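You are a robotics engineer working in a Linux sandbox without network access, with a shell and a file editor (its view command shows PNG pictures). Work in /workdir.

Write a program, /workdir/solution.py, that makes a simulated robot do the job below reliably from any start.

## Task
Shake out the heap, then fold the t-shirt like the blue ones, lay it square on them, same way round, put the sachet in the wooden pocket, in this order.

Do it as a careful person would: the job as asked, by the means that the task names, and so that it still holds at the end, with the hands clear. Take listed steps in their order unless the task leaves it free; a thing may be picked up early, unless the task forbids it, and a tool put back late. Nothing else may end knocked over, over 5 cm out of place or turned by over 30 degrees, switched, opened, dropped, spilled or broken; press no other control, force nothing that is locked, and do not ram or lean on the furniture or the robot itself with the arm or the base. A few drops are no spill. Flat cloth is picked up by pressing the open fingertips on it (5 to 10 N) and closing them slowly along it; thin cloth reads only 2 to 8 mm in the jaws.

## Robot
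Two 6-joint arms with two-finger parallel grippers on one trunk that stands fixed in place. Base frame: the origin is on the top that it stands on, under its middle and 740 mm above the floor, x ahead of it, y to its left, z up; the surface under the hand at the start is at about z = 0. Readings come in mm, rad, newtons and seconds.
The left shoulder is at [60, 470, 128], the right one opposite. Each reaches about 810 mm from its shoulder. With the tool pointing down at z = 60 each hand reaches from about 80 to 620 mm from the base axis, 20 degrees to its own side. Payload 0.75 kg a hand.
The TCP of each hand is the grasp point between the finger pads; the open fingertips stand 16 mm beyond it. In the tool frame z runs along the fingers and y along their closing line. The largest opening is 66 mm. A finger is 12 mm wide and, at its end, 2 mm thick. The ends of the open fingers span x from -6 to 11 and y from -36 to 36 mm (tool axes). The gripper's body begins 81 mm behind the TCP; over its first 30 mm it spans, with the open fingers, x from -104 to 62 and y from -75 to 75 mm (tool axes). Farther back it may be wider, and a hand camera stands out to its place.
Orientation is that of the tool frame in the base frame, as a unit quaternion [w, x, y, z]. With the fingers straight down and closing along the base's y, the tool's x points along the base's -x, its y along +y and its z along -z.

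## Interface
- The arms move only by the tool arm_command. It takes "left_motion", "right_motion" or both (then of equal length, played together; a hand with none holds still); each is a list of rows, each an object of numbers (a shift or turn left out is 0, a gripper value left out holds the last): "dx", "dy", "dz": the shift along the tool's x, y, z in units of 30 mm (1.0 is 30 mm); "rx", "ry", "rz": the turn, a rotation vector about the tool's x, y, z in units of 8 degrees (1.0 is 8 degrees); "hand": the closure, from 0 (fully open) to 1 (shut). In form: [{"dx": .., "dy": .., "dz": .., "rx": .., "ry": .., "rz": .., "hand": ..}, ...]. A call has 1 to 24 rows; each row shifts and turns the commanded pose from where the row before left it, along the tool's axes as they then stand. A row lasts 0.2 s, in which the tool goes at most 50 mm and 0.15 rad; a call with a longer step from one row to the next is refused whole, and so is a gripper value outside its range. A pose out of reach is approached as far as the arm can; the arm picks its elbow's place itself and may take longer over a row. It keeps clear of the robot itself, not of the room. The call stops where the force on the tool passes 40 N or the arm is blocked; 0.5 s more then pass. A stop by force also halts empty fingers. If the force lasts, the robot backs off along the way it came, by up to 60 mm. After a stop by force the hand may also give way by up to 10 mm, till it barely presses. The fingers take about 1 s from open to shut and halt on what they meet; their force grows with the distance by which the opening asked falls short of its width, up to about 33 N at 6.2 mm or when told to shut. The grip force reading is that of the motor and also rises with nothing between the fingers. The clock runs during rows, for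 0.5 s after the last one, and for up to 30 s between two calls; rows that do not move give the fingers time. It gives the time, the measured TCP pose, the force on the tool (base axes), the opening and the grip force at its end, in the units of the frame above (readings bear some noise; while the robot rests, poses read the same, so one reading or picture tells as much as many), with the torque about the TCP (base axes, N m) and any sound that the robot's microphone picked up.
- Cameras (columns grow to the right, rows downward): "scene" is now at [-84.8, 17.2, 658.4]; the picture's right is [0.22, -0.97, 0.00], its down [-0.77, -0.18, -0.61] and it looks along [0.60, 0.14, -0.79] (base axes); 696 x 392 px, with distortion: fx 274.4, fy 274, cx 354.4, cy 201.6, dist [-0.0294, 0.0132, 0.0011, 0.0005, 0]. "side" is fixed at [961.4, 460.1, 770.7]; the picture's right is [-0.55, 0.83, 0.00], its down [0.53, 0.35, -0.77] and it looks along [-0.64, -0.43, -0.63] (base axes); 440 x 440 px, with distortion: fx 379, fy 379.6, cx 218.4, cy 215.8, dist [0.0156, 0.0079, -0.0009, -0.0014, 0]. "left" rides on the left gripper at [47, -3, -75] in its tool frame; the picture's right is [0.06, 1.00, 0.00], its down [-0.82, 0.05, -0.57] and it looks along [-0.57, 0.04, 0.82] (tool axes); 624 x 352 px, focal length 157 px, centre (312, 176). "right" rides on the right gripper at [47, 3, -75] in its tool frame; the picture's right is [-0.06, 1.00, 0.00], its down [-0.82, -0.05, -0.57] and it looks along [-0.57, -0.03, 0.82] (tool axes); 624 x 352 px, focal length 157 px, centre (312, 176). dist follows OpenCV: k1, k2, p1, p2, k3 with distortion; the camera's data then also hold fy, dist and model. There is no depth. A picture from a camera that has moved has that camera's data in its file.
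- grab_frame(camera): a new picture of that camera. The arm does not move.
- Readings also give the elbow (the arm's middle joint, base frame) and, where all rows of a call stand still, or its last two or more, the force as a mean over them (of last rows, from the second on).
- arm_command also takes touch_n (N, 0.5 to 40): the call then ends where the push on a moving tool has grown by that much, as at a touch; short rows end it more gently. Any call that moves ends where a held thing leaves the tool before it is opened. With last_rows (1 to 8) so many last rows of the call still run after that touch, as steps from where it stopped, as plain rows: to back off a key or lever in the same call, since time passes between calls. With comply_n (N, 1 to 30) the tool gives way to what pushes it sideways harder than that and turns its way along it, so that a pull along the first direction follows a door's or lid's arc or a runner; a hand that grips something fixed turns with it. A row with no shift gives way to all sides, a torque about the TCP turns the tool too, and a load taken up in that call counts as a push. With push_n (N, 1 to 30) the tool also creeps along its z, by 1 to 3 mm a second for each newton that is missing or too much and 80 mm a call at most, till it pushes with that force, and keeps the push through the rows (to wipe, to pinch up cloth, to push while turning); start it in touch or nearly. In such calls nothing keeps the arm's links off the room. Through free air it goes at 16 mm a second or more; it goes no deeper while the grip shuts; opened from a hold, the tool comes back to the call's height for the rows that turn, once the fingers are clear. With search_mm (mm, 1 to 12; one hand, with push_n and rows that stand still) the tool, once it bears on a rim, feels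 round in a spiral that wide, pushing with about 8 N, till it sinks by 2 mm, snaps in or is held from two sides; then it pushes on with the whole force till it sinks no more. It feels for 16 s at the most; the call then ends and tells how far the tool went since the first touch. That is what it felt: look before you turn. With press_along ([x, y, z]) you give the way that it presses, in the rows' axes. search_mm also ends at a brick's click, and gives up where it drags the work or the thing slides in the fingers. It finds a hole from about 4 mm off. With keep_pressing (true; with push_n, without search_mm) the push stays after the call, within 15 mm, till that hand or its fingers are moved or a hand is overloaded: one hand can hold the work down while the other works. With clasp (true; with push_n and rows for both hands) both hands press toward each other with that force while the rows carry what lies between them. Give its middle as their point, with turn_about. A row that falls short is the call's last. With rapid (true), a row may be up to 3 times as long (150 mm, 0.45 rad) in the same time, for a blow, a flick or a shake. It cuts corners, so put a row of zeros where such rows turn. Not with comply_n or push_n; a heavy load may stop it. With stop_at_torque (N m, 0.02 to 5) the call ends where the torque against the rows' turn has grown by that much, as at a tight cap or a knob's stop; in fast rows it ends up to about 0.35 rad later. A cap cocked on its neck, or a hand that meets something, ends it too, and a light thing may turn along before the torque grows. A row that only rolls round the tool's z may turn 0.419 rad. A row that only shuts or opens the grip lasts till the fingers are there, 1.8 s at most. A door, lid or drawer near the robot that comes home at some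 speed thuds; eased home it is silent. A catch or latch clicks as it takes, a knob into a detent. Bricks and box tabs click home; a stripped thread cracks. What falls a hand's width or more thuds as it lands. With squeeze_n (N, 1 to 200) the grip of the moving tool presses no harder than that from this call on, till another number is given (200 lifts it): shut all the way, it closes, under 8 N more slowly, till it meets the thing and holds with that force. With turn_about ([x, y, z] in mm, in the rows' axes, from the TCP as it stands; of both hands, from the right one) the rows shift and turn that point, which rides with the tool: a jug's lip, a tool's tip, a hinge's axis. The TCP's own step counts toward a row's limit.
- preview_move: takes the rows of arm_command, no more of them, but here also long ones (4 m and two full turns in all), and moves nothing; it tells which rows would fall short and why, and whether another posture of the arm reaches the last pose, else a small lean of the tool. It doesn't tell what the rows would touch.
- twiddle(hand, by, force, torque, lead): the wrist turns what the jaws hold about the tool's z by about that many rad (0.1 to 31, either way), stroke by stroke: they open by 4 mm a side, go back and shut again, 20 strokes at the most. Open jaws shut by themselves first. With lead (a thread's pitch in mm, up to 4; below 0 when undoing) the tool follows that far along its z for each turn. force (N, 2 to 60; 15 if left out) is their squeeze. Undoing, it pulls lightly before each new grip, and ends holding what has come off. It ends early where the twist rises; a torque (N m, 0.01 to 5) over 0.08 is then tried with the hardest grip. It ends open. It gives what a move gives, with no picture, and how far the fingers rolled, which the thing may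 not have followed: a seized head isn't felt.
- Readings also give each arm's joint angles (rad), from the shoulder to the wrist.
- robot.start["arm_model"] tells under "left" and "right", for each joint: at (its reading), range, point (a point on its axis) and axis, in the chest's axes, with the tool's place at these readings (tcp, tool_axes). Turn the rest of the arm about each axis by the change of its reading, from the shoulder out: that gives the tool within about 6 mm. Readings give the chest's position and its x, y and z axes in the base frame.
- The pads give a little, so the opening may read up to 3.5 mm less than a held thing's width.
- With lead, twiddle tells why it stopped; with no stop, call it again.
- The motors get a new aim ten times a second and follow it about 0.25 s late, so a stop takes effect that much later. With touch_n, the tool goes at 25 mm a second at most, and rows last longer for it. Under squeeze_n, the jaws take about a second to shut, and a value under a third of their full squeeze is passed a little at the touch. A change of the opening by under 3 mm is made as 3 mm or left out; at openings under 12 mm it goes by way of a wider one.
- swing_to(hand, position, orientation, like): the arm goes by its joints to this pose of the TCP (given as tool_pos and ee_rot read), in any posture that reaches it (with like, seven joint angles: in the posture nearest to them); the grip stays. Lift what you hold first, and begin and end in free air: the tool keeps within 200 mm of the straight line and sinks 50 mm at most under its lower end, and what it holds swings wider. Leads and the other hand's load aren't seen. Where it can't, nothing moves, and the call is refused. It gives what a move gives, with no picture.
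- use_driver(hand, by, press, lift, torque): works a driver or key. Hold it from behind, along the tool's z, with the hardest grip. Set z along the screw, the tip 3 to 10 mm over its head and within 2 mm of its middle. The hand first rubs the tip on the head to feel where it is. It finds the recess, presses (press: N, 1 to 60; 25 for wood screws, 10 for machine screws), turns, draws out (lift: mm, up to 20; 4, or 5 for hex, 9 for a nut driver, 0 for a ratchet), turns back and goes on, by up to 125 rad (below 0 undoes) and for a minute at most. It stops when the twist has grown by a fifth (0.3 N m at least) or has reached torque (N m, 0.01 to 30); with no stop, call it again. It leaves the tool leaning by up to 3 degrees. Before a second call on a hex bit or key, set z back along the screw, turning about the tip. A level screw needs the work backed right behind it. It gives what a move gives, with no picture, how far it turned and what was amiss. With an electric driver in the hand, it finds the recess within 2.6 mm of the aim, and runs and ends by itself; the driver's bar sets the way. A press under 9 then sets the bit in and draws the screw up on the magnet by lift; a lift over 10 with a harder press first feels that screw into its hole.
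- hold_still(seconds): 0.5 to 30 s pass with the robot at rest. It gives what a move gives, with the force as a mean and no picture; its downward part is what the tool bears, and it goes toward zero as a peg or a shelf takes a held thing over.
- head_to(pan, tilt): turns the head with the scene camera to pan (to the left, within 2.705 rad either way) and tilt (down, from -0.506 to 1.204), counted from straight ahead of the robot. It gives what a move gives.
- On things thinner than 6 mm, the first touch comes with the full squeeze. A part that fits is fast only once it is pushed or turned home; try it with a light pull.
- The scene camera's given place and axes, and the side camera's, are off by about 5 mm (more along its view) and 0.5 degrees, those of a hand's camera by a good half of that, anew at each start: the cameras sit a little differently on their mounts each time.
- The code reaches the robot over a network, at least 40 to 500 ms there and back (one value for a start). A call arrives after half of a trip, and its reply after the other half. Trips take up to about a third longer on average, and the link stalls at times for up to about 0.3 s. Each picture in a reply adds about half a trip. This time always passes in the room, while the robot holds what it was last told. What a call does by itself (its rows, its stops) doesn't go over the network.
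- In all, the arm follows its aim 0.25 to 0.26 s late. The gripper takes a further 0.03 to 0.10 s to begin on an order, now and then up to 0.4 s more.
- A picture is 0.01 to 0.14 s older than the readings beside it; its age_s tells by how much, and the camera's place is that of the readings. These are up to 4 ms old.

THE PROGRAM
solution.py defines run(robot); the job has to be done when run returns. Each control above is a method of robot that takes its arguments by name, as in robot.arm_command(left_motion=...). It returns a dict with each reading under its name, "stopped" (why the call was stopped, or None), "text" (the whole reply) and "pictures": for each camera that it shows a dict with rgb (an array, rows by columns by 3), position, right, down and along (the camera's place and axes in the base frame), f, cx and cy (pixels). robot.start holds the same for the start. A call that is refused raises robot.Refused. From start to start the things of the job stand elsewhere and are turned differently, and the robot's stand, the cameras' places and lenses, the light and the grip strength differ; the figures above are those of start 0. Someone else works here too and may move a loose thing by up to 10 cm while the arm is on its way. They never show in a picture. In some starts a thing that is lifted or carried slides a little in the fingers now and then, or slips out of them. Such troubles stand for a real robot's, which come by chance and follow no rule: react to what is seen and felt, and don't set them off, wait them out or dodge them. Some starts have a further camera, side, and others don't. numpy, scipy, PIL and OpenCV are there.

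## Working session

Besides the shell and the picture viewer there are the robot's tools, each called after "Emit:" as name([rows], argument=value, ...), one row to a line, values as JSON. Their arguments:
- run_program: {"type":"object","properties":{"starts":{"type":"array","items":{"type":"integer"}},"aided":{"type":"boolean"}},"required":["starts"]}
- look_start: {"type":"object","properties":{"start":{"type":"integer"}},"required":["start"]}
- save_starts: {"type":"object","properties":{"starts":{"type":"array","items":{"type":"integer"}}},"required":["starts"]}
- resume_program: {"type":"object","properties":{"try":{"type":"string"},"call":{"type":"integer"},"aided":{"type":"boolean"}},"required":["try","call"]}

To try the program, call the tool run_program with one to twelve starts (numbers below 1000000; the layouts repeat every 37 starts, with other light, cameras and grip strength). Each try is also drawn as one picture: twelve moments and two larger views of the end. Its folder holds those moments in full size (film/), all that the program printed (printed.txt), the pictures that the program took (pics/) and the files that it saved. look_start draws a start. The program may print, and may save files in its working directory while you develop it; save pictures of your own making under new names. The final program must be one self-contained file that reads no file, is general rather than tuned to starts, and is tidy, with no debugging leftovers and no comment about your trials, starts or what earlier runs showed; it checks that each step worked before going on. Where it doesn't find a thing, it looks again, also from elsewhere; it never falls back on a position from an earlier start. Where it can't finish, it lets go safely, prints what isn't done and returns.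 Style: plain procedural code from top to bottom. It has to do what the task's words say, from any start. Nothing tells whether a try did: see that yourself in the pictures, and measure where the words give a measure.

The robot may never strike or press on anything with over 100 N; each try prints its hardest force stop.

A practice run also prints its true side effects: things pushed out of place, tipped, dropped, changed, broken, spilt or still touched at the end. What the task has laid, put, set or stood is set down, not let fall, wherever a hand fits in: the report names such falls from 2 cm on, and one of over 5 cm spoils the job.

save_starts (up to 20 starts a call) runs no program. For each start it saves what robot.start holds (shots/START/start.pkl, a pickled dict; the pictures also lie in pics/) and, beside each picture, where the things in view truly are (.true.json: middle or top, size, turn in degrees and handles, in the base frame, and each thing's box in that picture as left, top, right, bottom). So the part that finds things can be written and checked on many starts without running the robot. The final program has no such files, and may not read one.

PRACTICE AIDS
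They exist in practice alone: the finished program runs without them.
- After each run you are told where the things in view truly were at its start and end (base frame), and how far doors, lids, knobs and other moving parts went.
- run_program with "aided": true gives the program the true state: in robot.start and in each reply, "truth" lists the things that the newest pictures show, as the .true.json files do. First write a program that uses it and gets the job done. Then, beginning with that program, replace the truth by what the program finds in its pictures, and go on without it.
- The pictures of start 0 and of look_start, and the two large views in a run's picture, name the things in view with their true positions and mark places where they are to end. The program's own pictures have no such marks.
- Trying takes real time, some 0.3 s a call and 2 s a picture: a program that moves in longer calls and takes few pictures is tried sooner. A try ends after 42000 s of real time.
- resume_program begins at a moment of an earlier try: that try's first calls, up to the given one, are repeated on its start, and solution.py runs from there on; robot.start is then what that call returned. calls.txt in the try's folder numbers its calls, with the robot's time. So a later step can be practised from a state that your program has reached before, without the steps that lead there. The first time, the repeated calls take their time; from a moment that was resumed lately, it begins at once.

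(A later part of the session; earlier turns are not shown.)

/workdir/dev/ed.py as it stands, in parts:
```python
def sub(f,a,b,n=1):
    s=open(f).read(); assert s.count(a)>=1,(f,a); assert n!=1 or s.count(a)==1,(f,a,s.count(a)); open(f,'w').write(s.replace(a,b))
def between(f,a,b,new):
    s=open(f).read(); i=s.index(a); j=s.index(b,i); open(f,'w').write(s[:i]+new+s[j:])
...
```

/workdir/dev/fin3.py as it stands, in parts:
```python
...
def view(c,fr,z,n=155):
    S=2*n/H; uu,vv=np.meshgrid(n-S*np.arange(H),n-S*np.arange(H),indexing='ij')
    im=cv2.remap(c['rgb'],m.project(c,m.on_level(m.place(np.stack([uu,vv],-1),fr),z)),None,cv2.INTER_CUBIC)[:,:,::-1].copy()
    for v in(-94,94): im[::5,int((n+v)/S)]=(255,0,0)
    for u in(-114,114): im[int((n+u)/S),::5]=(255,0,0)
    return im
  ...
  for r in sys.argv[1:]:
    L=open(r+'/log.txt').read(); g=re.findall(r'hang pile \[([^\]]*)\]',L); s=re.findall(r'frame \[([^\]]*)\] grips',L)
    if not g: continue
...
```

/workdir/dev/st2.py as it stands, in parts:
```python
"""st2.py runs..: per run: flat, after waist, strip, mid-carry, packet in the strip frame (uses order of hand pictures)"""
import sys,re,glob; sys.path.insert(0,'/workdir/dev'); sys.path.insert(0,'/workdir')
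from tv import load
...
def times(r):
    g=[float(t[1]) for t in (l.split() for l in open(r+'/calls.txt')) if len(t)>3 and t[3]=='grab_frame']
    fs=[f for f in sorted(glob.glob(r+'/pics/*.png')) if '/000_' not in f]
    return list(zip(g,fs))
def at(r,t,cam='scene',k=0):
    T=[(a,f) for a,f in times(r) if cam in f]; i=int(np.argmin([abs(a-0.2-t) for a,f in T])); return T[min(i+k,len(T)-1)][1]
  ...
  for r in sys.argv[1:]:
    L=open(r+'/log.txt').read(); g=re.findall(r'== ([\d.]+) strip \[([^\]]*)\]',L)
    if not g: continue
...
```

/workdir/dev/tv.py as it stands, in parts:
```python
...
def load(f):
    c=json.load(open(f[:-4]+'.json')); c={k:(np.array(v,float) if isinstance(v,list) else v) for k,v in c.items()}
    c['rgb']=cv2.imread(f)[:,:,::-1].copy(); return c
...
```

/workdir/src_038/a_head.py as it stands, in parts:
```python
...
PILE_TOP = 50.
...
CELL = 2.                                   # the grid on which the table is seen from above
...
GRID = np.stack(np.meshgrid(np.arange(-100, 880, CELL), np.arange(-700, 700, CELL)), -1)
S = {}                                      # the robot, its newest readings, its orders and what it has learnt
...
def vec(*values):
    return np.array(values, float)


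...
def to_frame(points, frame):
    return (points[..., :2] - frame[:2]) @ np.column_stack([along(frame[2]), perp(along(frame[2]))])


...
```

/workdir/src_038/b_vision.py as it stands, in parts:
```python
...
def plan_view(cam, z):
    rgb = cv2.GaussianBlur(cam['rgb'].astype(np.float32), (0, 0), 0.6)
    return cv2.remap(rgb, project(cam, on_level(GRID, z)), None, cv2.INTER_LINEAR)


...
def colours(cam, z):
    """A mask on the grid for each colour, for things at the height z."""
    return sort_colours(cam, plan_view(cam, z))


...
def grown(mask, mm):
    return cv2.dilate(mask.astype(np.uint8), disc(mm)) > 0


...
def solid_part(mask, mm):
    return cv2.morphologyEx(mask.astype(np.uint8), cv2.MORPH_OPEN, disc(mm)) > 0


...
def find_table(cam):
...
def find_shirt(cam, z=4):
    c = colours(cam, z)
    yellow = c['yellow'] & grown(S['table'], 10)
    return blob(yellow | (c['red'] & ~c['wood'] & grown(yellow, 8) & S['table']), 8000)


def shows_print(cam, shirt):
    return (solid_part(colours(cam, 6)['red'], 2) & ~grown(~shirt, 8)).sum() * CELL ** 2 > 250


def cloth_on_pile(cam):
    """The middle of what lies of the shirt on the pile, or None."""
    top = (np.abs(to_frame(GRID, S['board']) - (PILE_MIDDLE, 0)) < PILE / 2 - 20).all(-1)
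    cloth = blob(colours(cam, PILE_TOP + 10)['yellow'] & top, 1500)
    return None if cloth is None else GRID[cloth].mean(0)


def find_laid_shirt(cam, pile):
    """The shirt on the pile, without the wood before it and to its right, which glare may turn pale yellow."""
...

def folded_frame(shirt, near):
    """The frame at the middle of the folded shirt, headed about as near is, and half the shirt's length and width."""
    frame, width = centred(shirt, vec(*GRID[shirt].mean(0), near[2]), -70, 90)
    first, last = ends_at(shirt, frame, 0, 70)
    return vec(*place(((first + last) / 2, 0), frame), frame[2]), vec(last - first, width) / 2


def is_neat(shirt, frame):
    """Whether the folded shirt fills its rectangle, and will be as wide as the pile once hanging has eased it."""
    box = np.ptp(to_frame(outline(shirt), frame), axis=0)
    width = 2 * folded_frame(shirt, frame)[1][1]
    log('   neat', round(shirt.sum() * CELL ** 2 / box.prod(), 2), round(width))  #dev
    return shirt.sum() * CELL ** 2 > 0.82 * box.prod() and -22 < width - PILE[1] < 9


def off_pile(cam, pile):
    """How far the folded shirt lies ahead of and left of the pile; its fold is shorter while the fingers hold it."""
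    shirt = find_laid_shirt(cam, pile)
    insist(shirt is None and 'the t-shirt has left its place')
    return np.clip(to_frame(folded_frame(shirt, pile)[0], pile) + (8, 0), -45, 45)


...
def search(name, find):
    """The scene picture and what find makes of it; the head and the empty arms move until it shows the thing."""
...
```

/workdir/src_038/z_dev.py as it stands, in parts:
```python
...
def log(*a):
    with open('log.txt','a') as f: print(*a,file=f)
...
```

View /workdir/view/m.png

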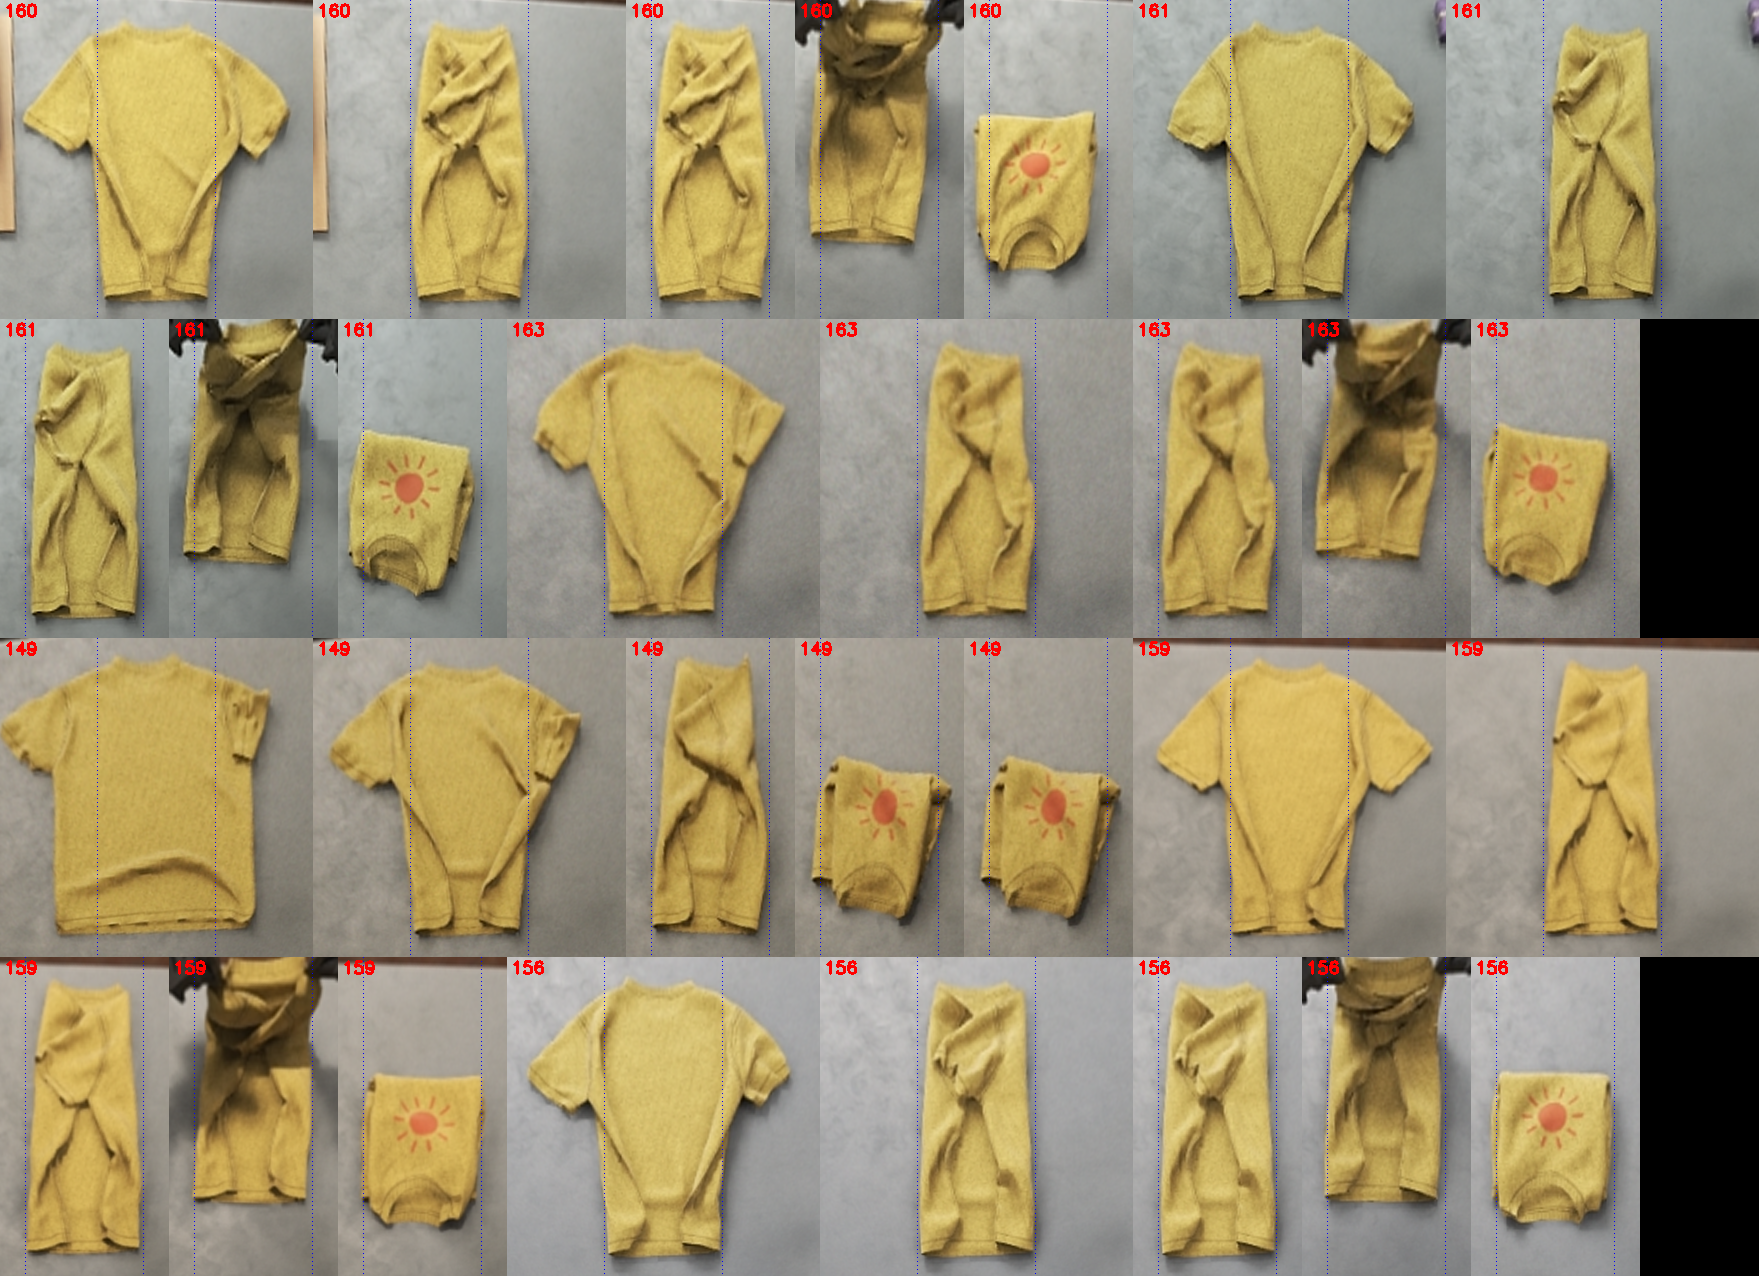

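```bash
cd /workdir/runs; cat > ../dev/sm.py <<'E'
"""sm.py runs: smoothness of the packet and on the pile; picture sorted by it"""
import sys,glob,re,os; sys.path.insert(0,'/workdir/dev'); sys.path.insert(0,'/workdir')
from tv import load
import numpy as np, cv2, solution as m
from st2 import times, at
from fin3 import view
from scipy import ndimage
from multiprocessing import Pool
def rough(cam,sh,fr,z):
    rgb=m.plan_view(cam,z)+8; g=ndimage.gaussian_gradient_magnitude(np.log(rgb[...,0]),2.5)/2*100
    q=m.to_frame(m.GRID,fr); inner=(np.abs(q[...,1])<58)&(q[...,0]>-35)&(q[...,0]<95)
    return np.sqrt((g[inner]**2).mean())
def f(r):
    L=open(r+'/log.txt').read(); m.S['table']=m.find_table(load([f for t,f in times(r) if 'scene' in f and t>1][0]))
    a=re.search(r"== ([\d.]+) packet[^\n]*\n[^\n]*'top_z': ([\d.]+)",L); b=re.search(r"== ([\d.]+) on pile[^\n]*\n[^\n]*'top_z': ([\d.]+)",L)
    if not(a and b): return
    cam=load(at(r,float(a[1]))); sh=m.find_shirt(cam,20); fr=m.folded_frame(sh,m.vec(0,0,0))[0]
    pile=np.array(re.findall(r'hang pile \[([^\]]*)\]',L)[0].split(),float); c2=load(at(r,float(b[1])))
    s1,s2=rough(cam,sh,fr,20),rough(c2,None,pile,66)
    im=np.vstack([cv2.resize(x,(186,186),interpolation=cv2.INTER_AREA) for x in(view(cam,fr,20),view(c2,pile,62))])
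    cv2.putText(im,'%s %.2f z%.0f'%(r[1:3]+'/'+r[-3:],s1,float(a[2])),(2,13),0,0.45,(0,0,255),1); cv2.putText(im,'%.2f z%.0f'%(s2,float(b[2])),(2,199),0,0.45,(0,0,255),1)
    return s1,s2,r,im
with Pool(8) as P: R=[x for x in P.map(f,sys.argv[1:]) if x]
R.sort(key=lambda x:-x[int(os.environ.get('I',0))]); ims=[x[3] for x in R][:40]
while len(ims)%10: ims.append(ims[0]*0)
cv2.imwrite('/workdir/view/m.png',np.vstack([np.hstack(ims[i:i+10]) for i in range(0,len(ims),10)]))
E
python3 ../dev/sm.py 035_* 036_* 037_* 038_*
```

```text
(no output)
```

View /workdir/view/m.png

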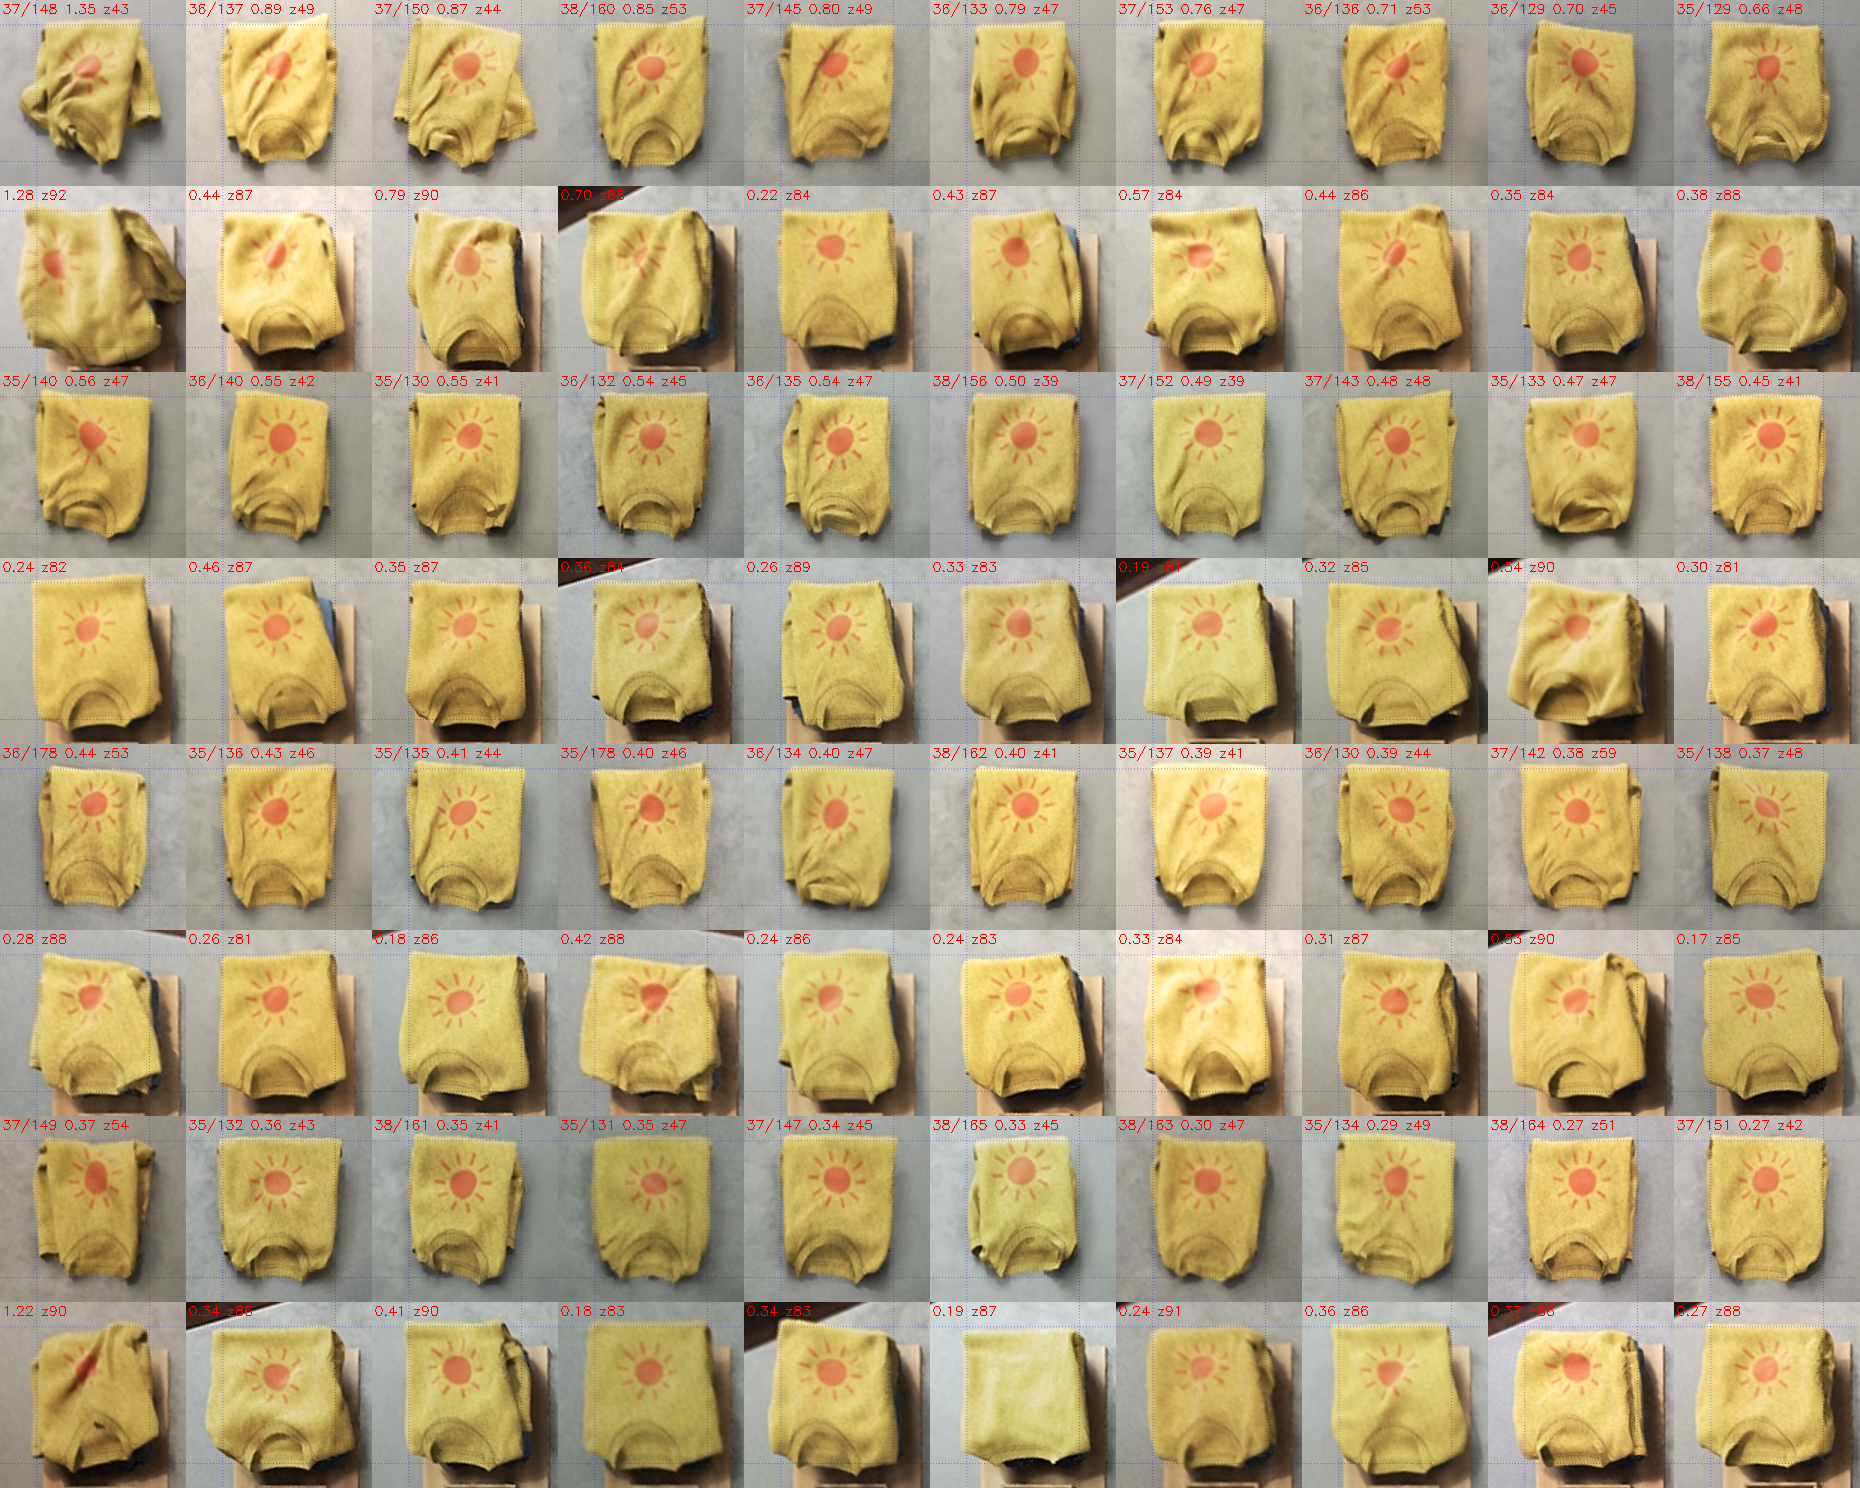

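```bash
cd /workdir/runs; for r in 038_start163 038_start164; do echo "## $r"; awk '/ sachet \[/{p=1} p' $r/log.txt | grep -v "truth {" | cut -c1-230 | head -42; done; python3 ../dev/sst.py 037_* 038_* 2>&1 | cut -c1-200 | tail -45
```

```text
## 038_start163
== 212.0 sachet [ 444. -409.   93.] in pocket frame 251 -753
       [{'centre': [446.0, -422.0, 11.0], 'yaw': 89.0, 'tilt': 0}, {'top': [269.0, 349.0, 8.0], 'yaw': 84.0}, {'centre': [446.0, 327.0, 39.0], 'yaw': 84.0, 'tilt': 0}, {'centre': [445.0, 337.0, 18.0], 'yaw': 83.0, 'tilt': 0}]
   sachet [ 444. -409.   93.] by hand [ 448. -427.   92.]
[sachet] t=223.3
    r tip=[ 446.6 -427.9    4.2] err=[-0.3  4.7  1.1] F=[-0.9, 0.4, 0.9] w=0.0 g=25.5
   MISHAP RuntimeError: the fingers have missed the sachet
[mishap] t=223.3
    l tip=[200.1 420.4 264.8] err=[ 0.1  0.4 -0.2] F=[0.9, -1.7, -1.3] w=25.9 g=0.1
    r tip=[ 446.6 -427.9    4.2] err=[-0.3  4.7  1.1] F=[-0.9, 0.4, 0.9] w=0.0 g=25.5
== 226.9 sachet [ 381. -367.   99.] in pocket frame 185 -718
       [{'centre': [383.0, -379.0, 11.0], 'yaw': 92.0, 'tilt': 0}, {'top': [269.0, 349.0, 8.0], 'yaw': 84.0}, {'centre': [446.0, 327.0, 39.0], 'yaw': 84.0, 'tilt': 0}, {'centre': [445.0, 337.0, 18.0], 'yaw': 83.0, 'tilt': 0}]
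   sachet [ 381. -367.   99.] by hand [ 386. -387.   96.]
[sachet] t=235.8
    r tip=[ 385.8 -387.6    4.1] err=[1.5 3.7 1.6] F=[2.0, 0.4, 5.5] w=41.5 g=8.2
   STOPPED 242.3 stopped in row 6 (right hand): the force on the tool changed by as much as was asked; the commanded pose now lies on the row's line, as far along as the tool got []
[set down] t=242.3
    r tip=[266.3  16.4  10.2] err=[0. 0. 0.] F=[-0.5, -0.4, -1.2] w=41.5 g=7.6
   reset right [ 0.  0. -1.] [0.251, -0.915, 0.0, 2.114, 0.063, 1.611, -0.176]
== 247.8 sachet [264.  30.  -1.] in pocket frame 26 -335
       [{'centre': [267.0, 19.0, 11.0], 'yaw': -2.0, 'tilt': 0}, {'top': [269.0, 349.0, 8.0], 'yaw': 84.0}, {'centre': [446.0, 327.0, 39.0], 'yaw': 84.0, 'tilt': 0}, {'centre': [445.0, 337.0, 18.0], 'yaw': 83.0, 'tilt': 0}]
   sachet [264.  30.  -1.] by hand [268.  24.  -1.]
[sachet] t=257.0
    l tip=[266.8  24.6   4.8] err=[ 2.9 -2.   4.5] F=[0.2, 0.8, 3.4] w=41.3 g=9.0
   pocket [264.9 363.   -6. ] by hand [267.9 342.   -6. ]
   STOPPED 268.8 stopped in row 8 (left hand): the force on the tool changed by as much as was asked; the commanded pose now lies on the row's line, as far along as the tool got []
[set down] t=268.8
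    l tip=[274.  336.8  15.6] err=[0. 0. 0.] F=[0.6, -1.8, 3.6] w=41.3 g=8.5
   reset left [-1. -0. -2.] [0.253, -0.915, 0.0, 2.115, 0.065, 1.613, -0.173]
== 273.9 sachet [280. 358.  81.] in pocket frame 4 -7
       [{'centre': [276.0, 338.0, 19.0], 'yaw': -96.0, 'tilt': 0}, {'top': [273.0, 349.0, 8.0], 'yaw': 84.0}, {'centre': [449.0, 327.0, 39.0], 'yaw': 84.0, 'tilt': 0}, {'centre': [448.0, 337.0, 18.0], 'yaw': 83.0, 'tilt': 0}]
end 273.9
## 038_start164
== 202.6 sachet [ 432. -462.   90.] in pocket frame 60 -787
       [{'centre': [420.0, -461.0, 11.0], 'yaw': 85.0, 'tilt': 0}, {'top': [229.0, 292.0, 8.0], 'yaw': 99.0}, {'centre': [404.0, 318.0, 39.0], 'yaw': 100.0, 'tilt': 0}, {'centre': [400.0, 316.0, 18.0], 'yaw': 98.0, 'tilt': 0}]
   sachet [ 432. -462.   90.] by hand [ 416. -460.   85.]
[sachet] t=210.2
    r tip=[ 414.5 -461.3    4.3] err=[2.2 3.8 1.9] F=[1.6, 0.4, 5.2] w=41.6 g=6.8
   STOPPED 217.0 stopped in row 8 (right hand): the force on the tool changed by as much as was asked; the commanded pose now lies on the row's line, as far along as the tool got []
[set down] t=217.0
    r tip=[269.3  16.8   4.7] err=[0. 0. 0.] F=[0.3, 0.4, 0.6] w=41.6 g=6.5
   reset right [ 1.  0. -0.] [0.257, -0.915, 0.0, 2.112, 0.059, 1.609, -0.166]
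== 222.1 sachet [278.  22. 180.] in pocket frame -14 -284
       [{'centre': [268.0, 18.0, 11.0], 'yaw': 0.0, 'tilt': 0}, {'top': [229.0, 292.0, 8.0], 'yaw': 99.0}, {'centre': [404.0, 318.0, 39.0], 'yaw': 100.0, 'tilt': 0}, {'centre': [400.0, 316.0, 18.0], 'yaw': 98.0, 'tilt': 0}]
   sachet [278.  22. 180.] by hand [257.  12. 181.]
[sachet] t=231.7
    l tip=[256.   12.2  10.8] err=[ 2.5 -1.8  4. ] F=[-0.6, 1.9, 1.0] w=0.0 g=0.1
   MISHAP RuntimeError: the fingers have missed the sachet
[mishap] t=231.7
    l tip=[256.   12.2  10.8] err=[ 2.5 -1.8  4. ] F=[-0.6, 1.9, 1.0] w=0.0 g=0.1
    r tip=[ 200.3 -419.8  263.3] err=[ 0.3  0.2 -1.7] F=[1.0, 1.4, 2.0] w=53.6 g=0.0
== 235.3 sachet [200.  85.   2.] in pocket frame -80 -210
       [{'centre': [192.0, 81.0, 11.0], 'yaw': 2.0, 'tilt': 0}, {'top': [229.0, 292.0, 8.0], 'yaw': 99.0}, {'centre': [404.0, 318.0, 39.0], 'yaw': 100.0, 'tilt': 0}, {'centre': [400.0, 316.0, 18.0], 'yaw': 98.0, 'tilt': 0}]
   sachet [200.  85.   2.] by hand [180.  74. 185.]
[sachet] t=243.5
    l tip=[178.4  74.    4.7] err=[ 2.5 -3.   4.7] F=[0.4, -1.6, 5.2] w=41.6 g=9.1
   pocket [238.1 299.5   9.3] by hand [230.6 286.   10.8]
   STOPPED 253.4 stopped in row 6 (left hand): the force on the tool changed by as much as was asked; the commanded pose now lies on the row's line, as far along as the tool got []
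[set down] t=253.4
    l tip=[233.8 280.8  19.3] err=[0. 0. 0.] F=[1.6, -1.9, 0.3] w=41.5 g=8.0
   reset left [-0.  0. -2.] [0.243, -0.916, 0.0, 2.117, 0.068, 1.611, -0.183]
== 257.8 sachet [258. 295. 100.] in pocket frame 7 -11
       [{'centre': [241.0, 284.0, 19.0], 'yaw': -82.0, 'tilt': 0}, {'top': [232.0, 292.0, 8.0], 'yaw': 99.0}, {'centre': [408.0, 318.0, 39.0], 'yaw': 100.0, 'tilt': 0}, {'centre': [403.0, 317.0, 18.0], 'yaw': 98.0, 'tilt': 0}]
end 257.8
037  142 hand-scene [-3. -4. -3.] usual [-1. -7.] wall [ 8. -9.] touch   8.9 h  5.0 seen 8 14 true u    0 v    5 z 19
037  143 hand-scene None usual [2. 2.] wall [10.  2.] touch   2.4 h  5.0 seen 8 6 true u    0 v   -1 z 19
037  144 hand-scene [-4. -3.  0.] usual [-9. -3.] wall [ -6. -24.] touch  -2.1 h  7.8 seen 10 0 true u    4 v   -4 z 19
037  145 hand-scene [-8. -2.  2.] usual [-5. -0.] wall [-10.  -2.] touch  -0.9 h  4.1 seen 2 -1 true u   -2 v   -5 z 19
037  146 hand-scene [-6. -3.  2.] usual [-20.  -5.] wall [-9. -9.] touch   0.0 h 14.7 seen 16 10 true u    6 v    3 z 19
037  147 hand-scene [-3. -6. -2.] usual [-2. -2.] wall [ 3. -4.] touch  -1.3 h  5.0 seen 10 2 true u    3 v   -5 z 19
037  148 hand-scene [-9. -9. -2.] usual [-20. -12.] wall [ -3. -14.] touch   6.5 h  5.9 seen 11 13 true u    1 v    2 z 19
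037  149 hand-scene None usual [5. 4.] wall [2. 0.] touch   2.0 h  5.0 seen 11 5 true u    1 v   -4 z 19
037  150 hand-scene [-24. -28.   0.] usual [-18.   7.] wall [-3. 20.] touch   9.0 h  2.8 seen 9 -23 true u   -7 v  -48 z 33
037  151 hand-scene [ 8. -2.  0.] usual [ 6. -2.] wall [ 8. -2.] touch   4.7 h  3.5 seen 12 -4 true u    5 v   -7 z 19
037  152 hand-scene [-3. -4.  2.] usual [-10.  -7.] wall [ -4. -12.] touch   2.7 h  3.9 seen 10 9 true u    2 v    2 z 19
037  153 hand-scene None usual [6. 1.] wall [8. 4.] touch   0.7 h  6.1 seen 11 -7 true u   -1 v   -9 z 19
038  155 hand-scene [10.  3. -2.] usual [6. 6.] wall [12. 14.] touch   0.1 h 14.3 seen 8 -7 true u    8 v   -6 z 19
038  156 hand-scene None usual [-4.  6.] wall [-8.  8.] touch  -0.6 h  3.6 seen 3 -6 true u    2 v   -8 z 19
038  159 hand-scene None usual [-2.  2.] wall [-8.  6.] touch   1.5 h 11.7 seen 3 -14 true u    4 v  -16 z 19
038  160 hand-scene [-9. -2.  2.] usual [-11.  -4.] wall [-8. -3.] touch   0.0 h  9.3 seen -3 -10 true u   -2 v  -10 z 19
038  162 hand-scene [-4. -9.  0.] usual [ 6. -7.] wall [-10. -21.] touch  -2.8 h  5.5 seen 4 -7 true u    3 v  -10 z 19
038  163 hand-scene [  3. -21.   0.] usual [  2. -15.] wall [  3. -12.] touch   2.8 h  4.8 seen 4 -7 true u    4 v  -11 z 19
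038  164 hand-scene [ -8. -14.   2.] usual [-12.  -6.] wall [-20. -15.] touch   6.6 h  4.7 seen 7 -11 true u    8 v   -9 z 19
```

```bash
cd /workdir; python3 - <<'E'
import sys; sys.path.insert(0,'dev')
from ed import *
sub(B,'''def shows_print(cam, shirt):
    return (solid_part(colours(cam, 6)['red'], 2) & ~grown(~shirt, 8)).sum() * CELL ** 2 > 250
''','''def shows_print(cam, shirt):
    """Whether a patch of the shirt is redder than the rest, which neither shade nor sheen makes it."""
    redness = np.log(plan_view(cam, 4) + 1) @ (1, -1.35, 0.35)
    return solid_part((redness > np.median(redness[shirt]) + 0.19) & ~grown(~shirt, 8), 8).any()


def roughness(cam, pile):
    """How steeply the shading of the shirt on the pile changes, in percent a mm; its print hardly shows in red."""
    slope = ndimage.gaussian_gradient_magnitude(np.log(plan_view(cam, PILE_TOP + 16)[..., 0] + 8), 2.5) * 100 / CELL
    chest = (np.abs(to_frame(GRID, pile) - (30, 0)) < (65, 58)).all(-1)
    return np.sqrt(np.mean(slope[chest] ** 2))
''')
between(B,"def is_neat(shirt, frame):","def off_pile(","")
s=open(B).read(); print(s[s.index('def folded_frame'):][:900])
E
cat dev/ed.py
```

```text
def folded_frame(shirt, near):
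    """The frame at the middle of the folded shirt, headed about as near is, and half the shirt's length and width."""
    frame, width = centred(shirt, vec(*GRID[shirt].mean(0), near[2]), -70, 90)
    first, last = ends_at(shirt, frame, 0, 70)
    return vec(*place(((first + last) / 2, 0), frame), frame[2]), vec(last - first, width) / 2


def off_pile(cam, pile):
    """How far the folded shirt lies ahead of and left of the pile; its fold is shorter while the fingers hold it."""
    shirt = find_laid_shirt(cam, pile)
    insist(shirt is None and 'the t-shirt has left its place')
    return np.clip(to_frame(folded_frame(shirt, pile)[0], pile) + (8, 0), -45, 45)


def edge_along(c, p, out, span):
    """How far from p the yellow ends on the line along out, or None."""
    steps = np.arange(-span, span, 1.)
    line = p + steps[:, None] * out
    yellow, seen
def sub(f,a,b,n=1):
    s=open(f).read(); assert s.count(a)>=1,(f,a); assert n!=1 or s.count(a)==1,(f,a,s.count(a)); open(f,'w').write(s.replace(a,b))
def between(f,a,b,new):
    s=open(f).read(); i=s.index(a); j=s.index(b,i); open(f,'w').write(s[:i]+new+s[j:])
A,B,C,Z='/workdir/src/a_head.py','/workdir/src/b_vision.py','/workdir/src/c_steps.py','/workdir/src/z_dev.py'
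```

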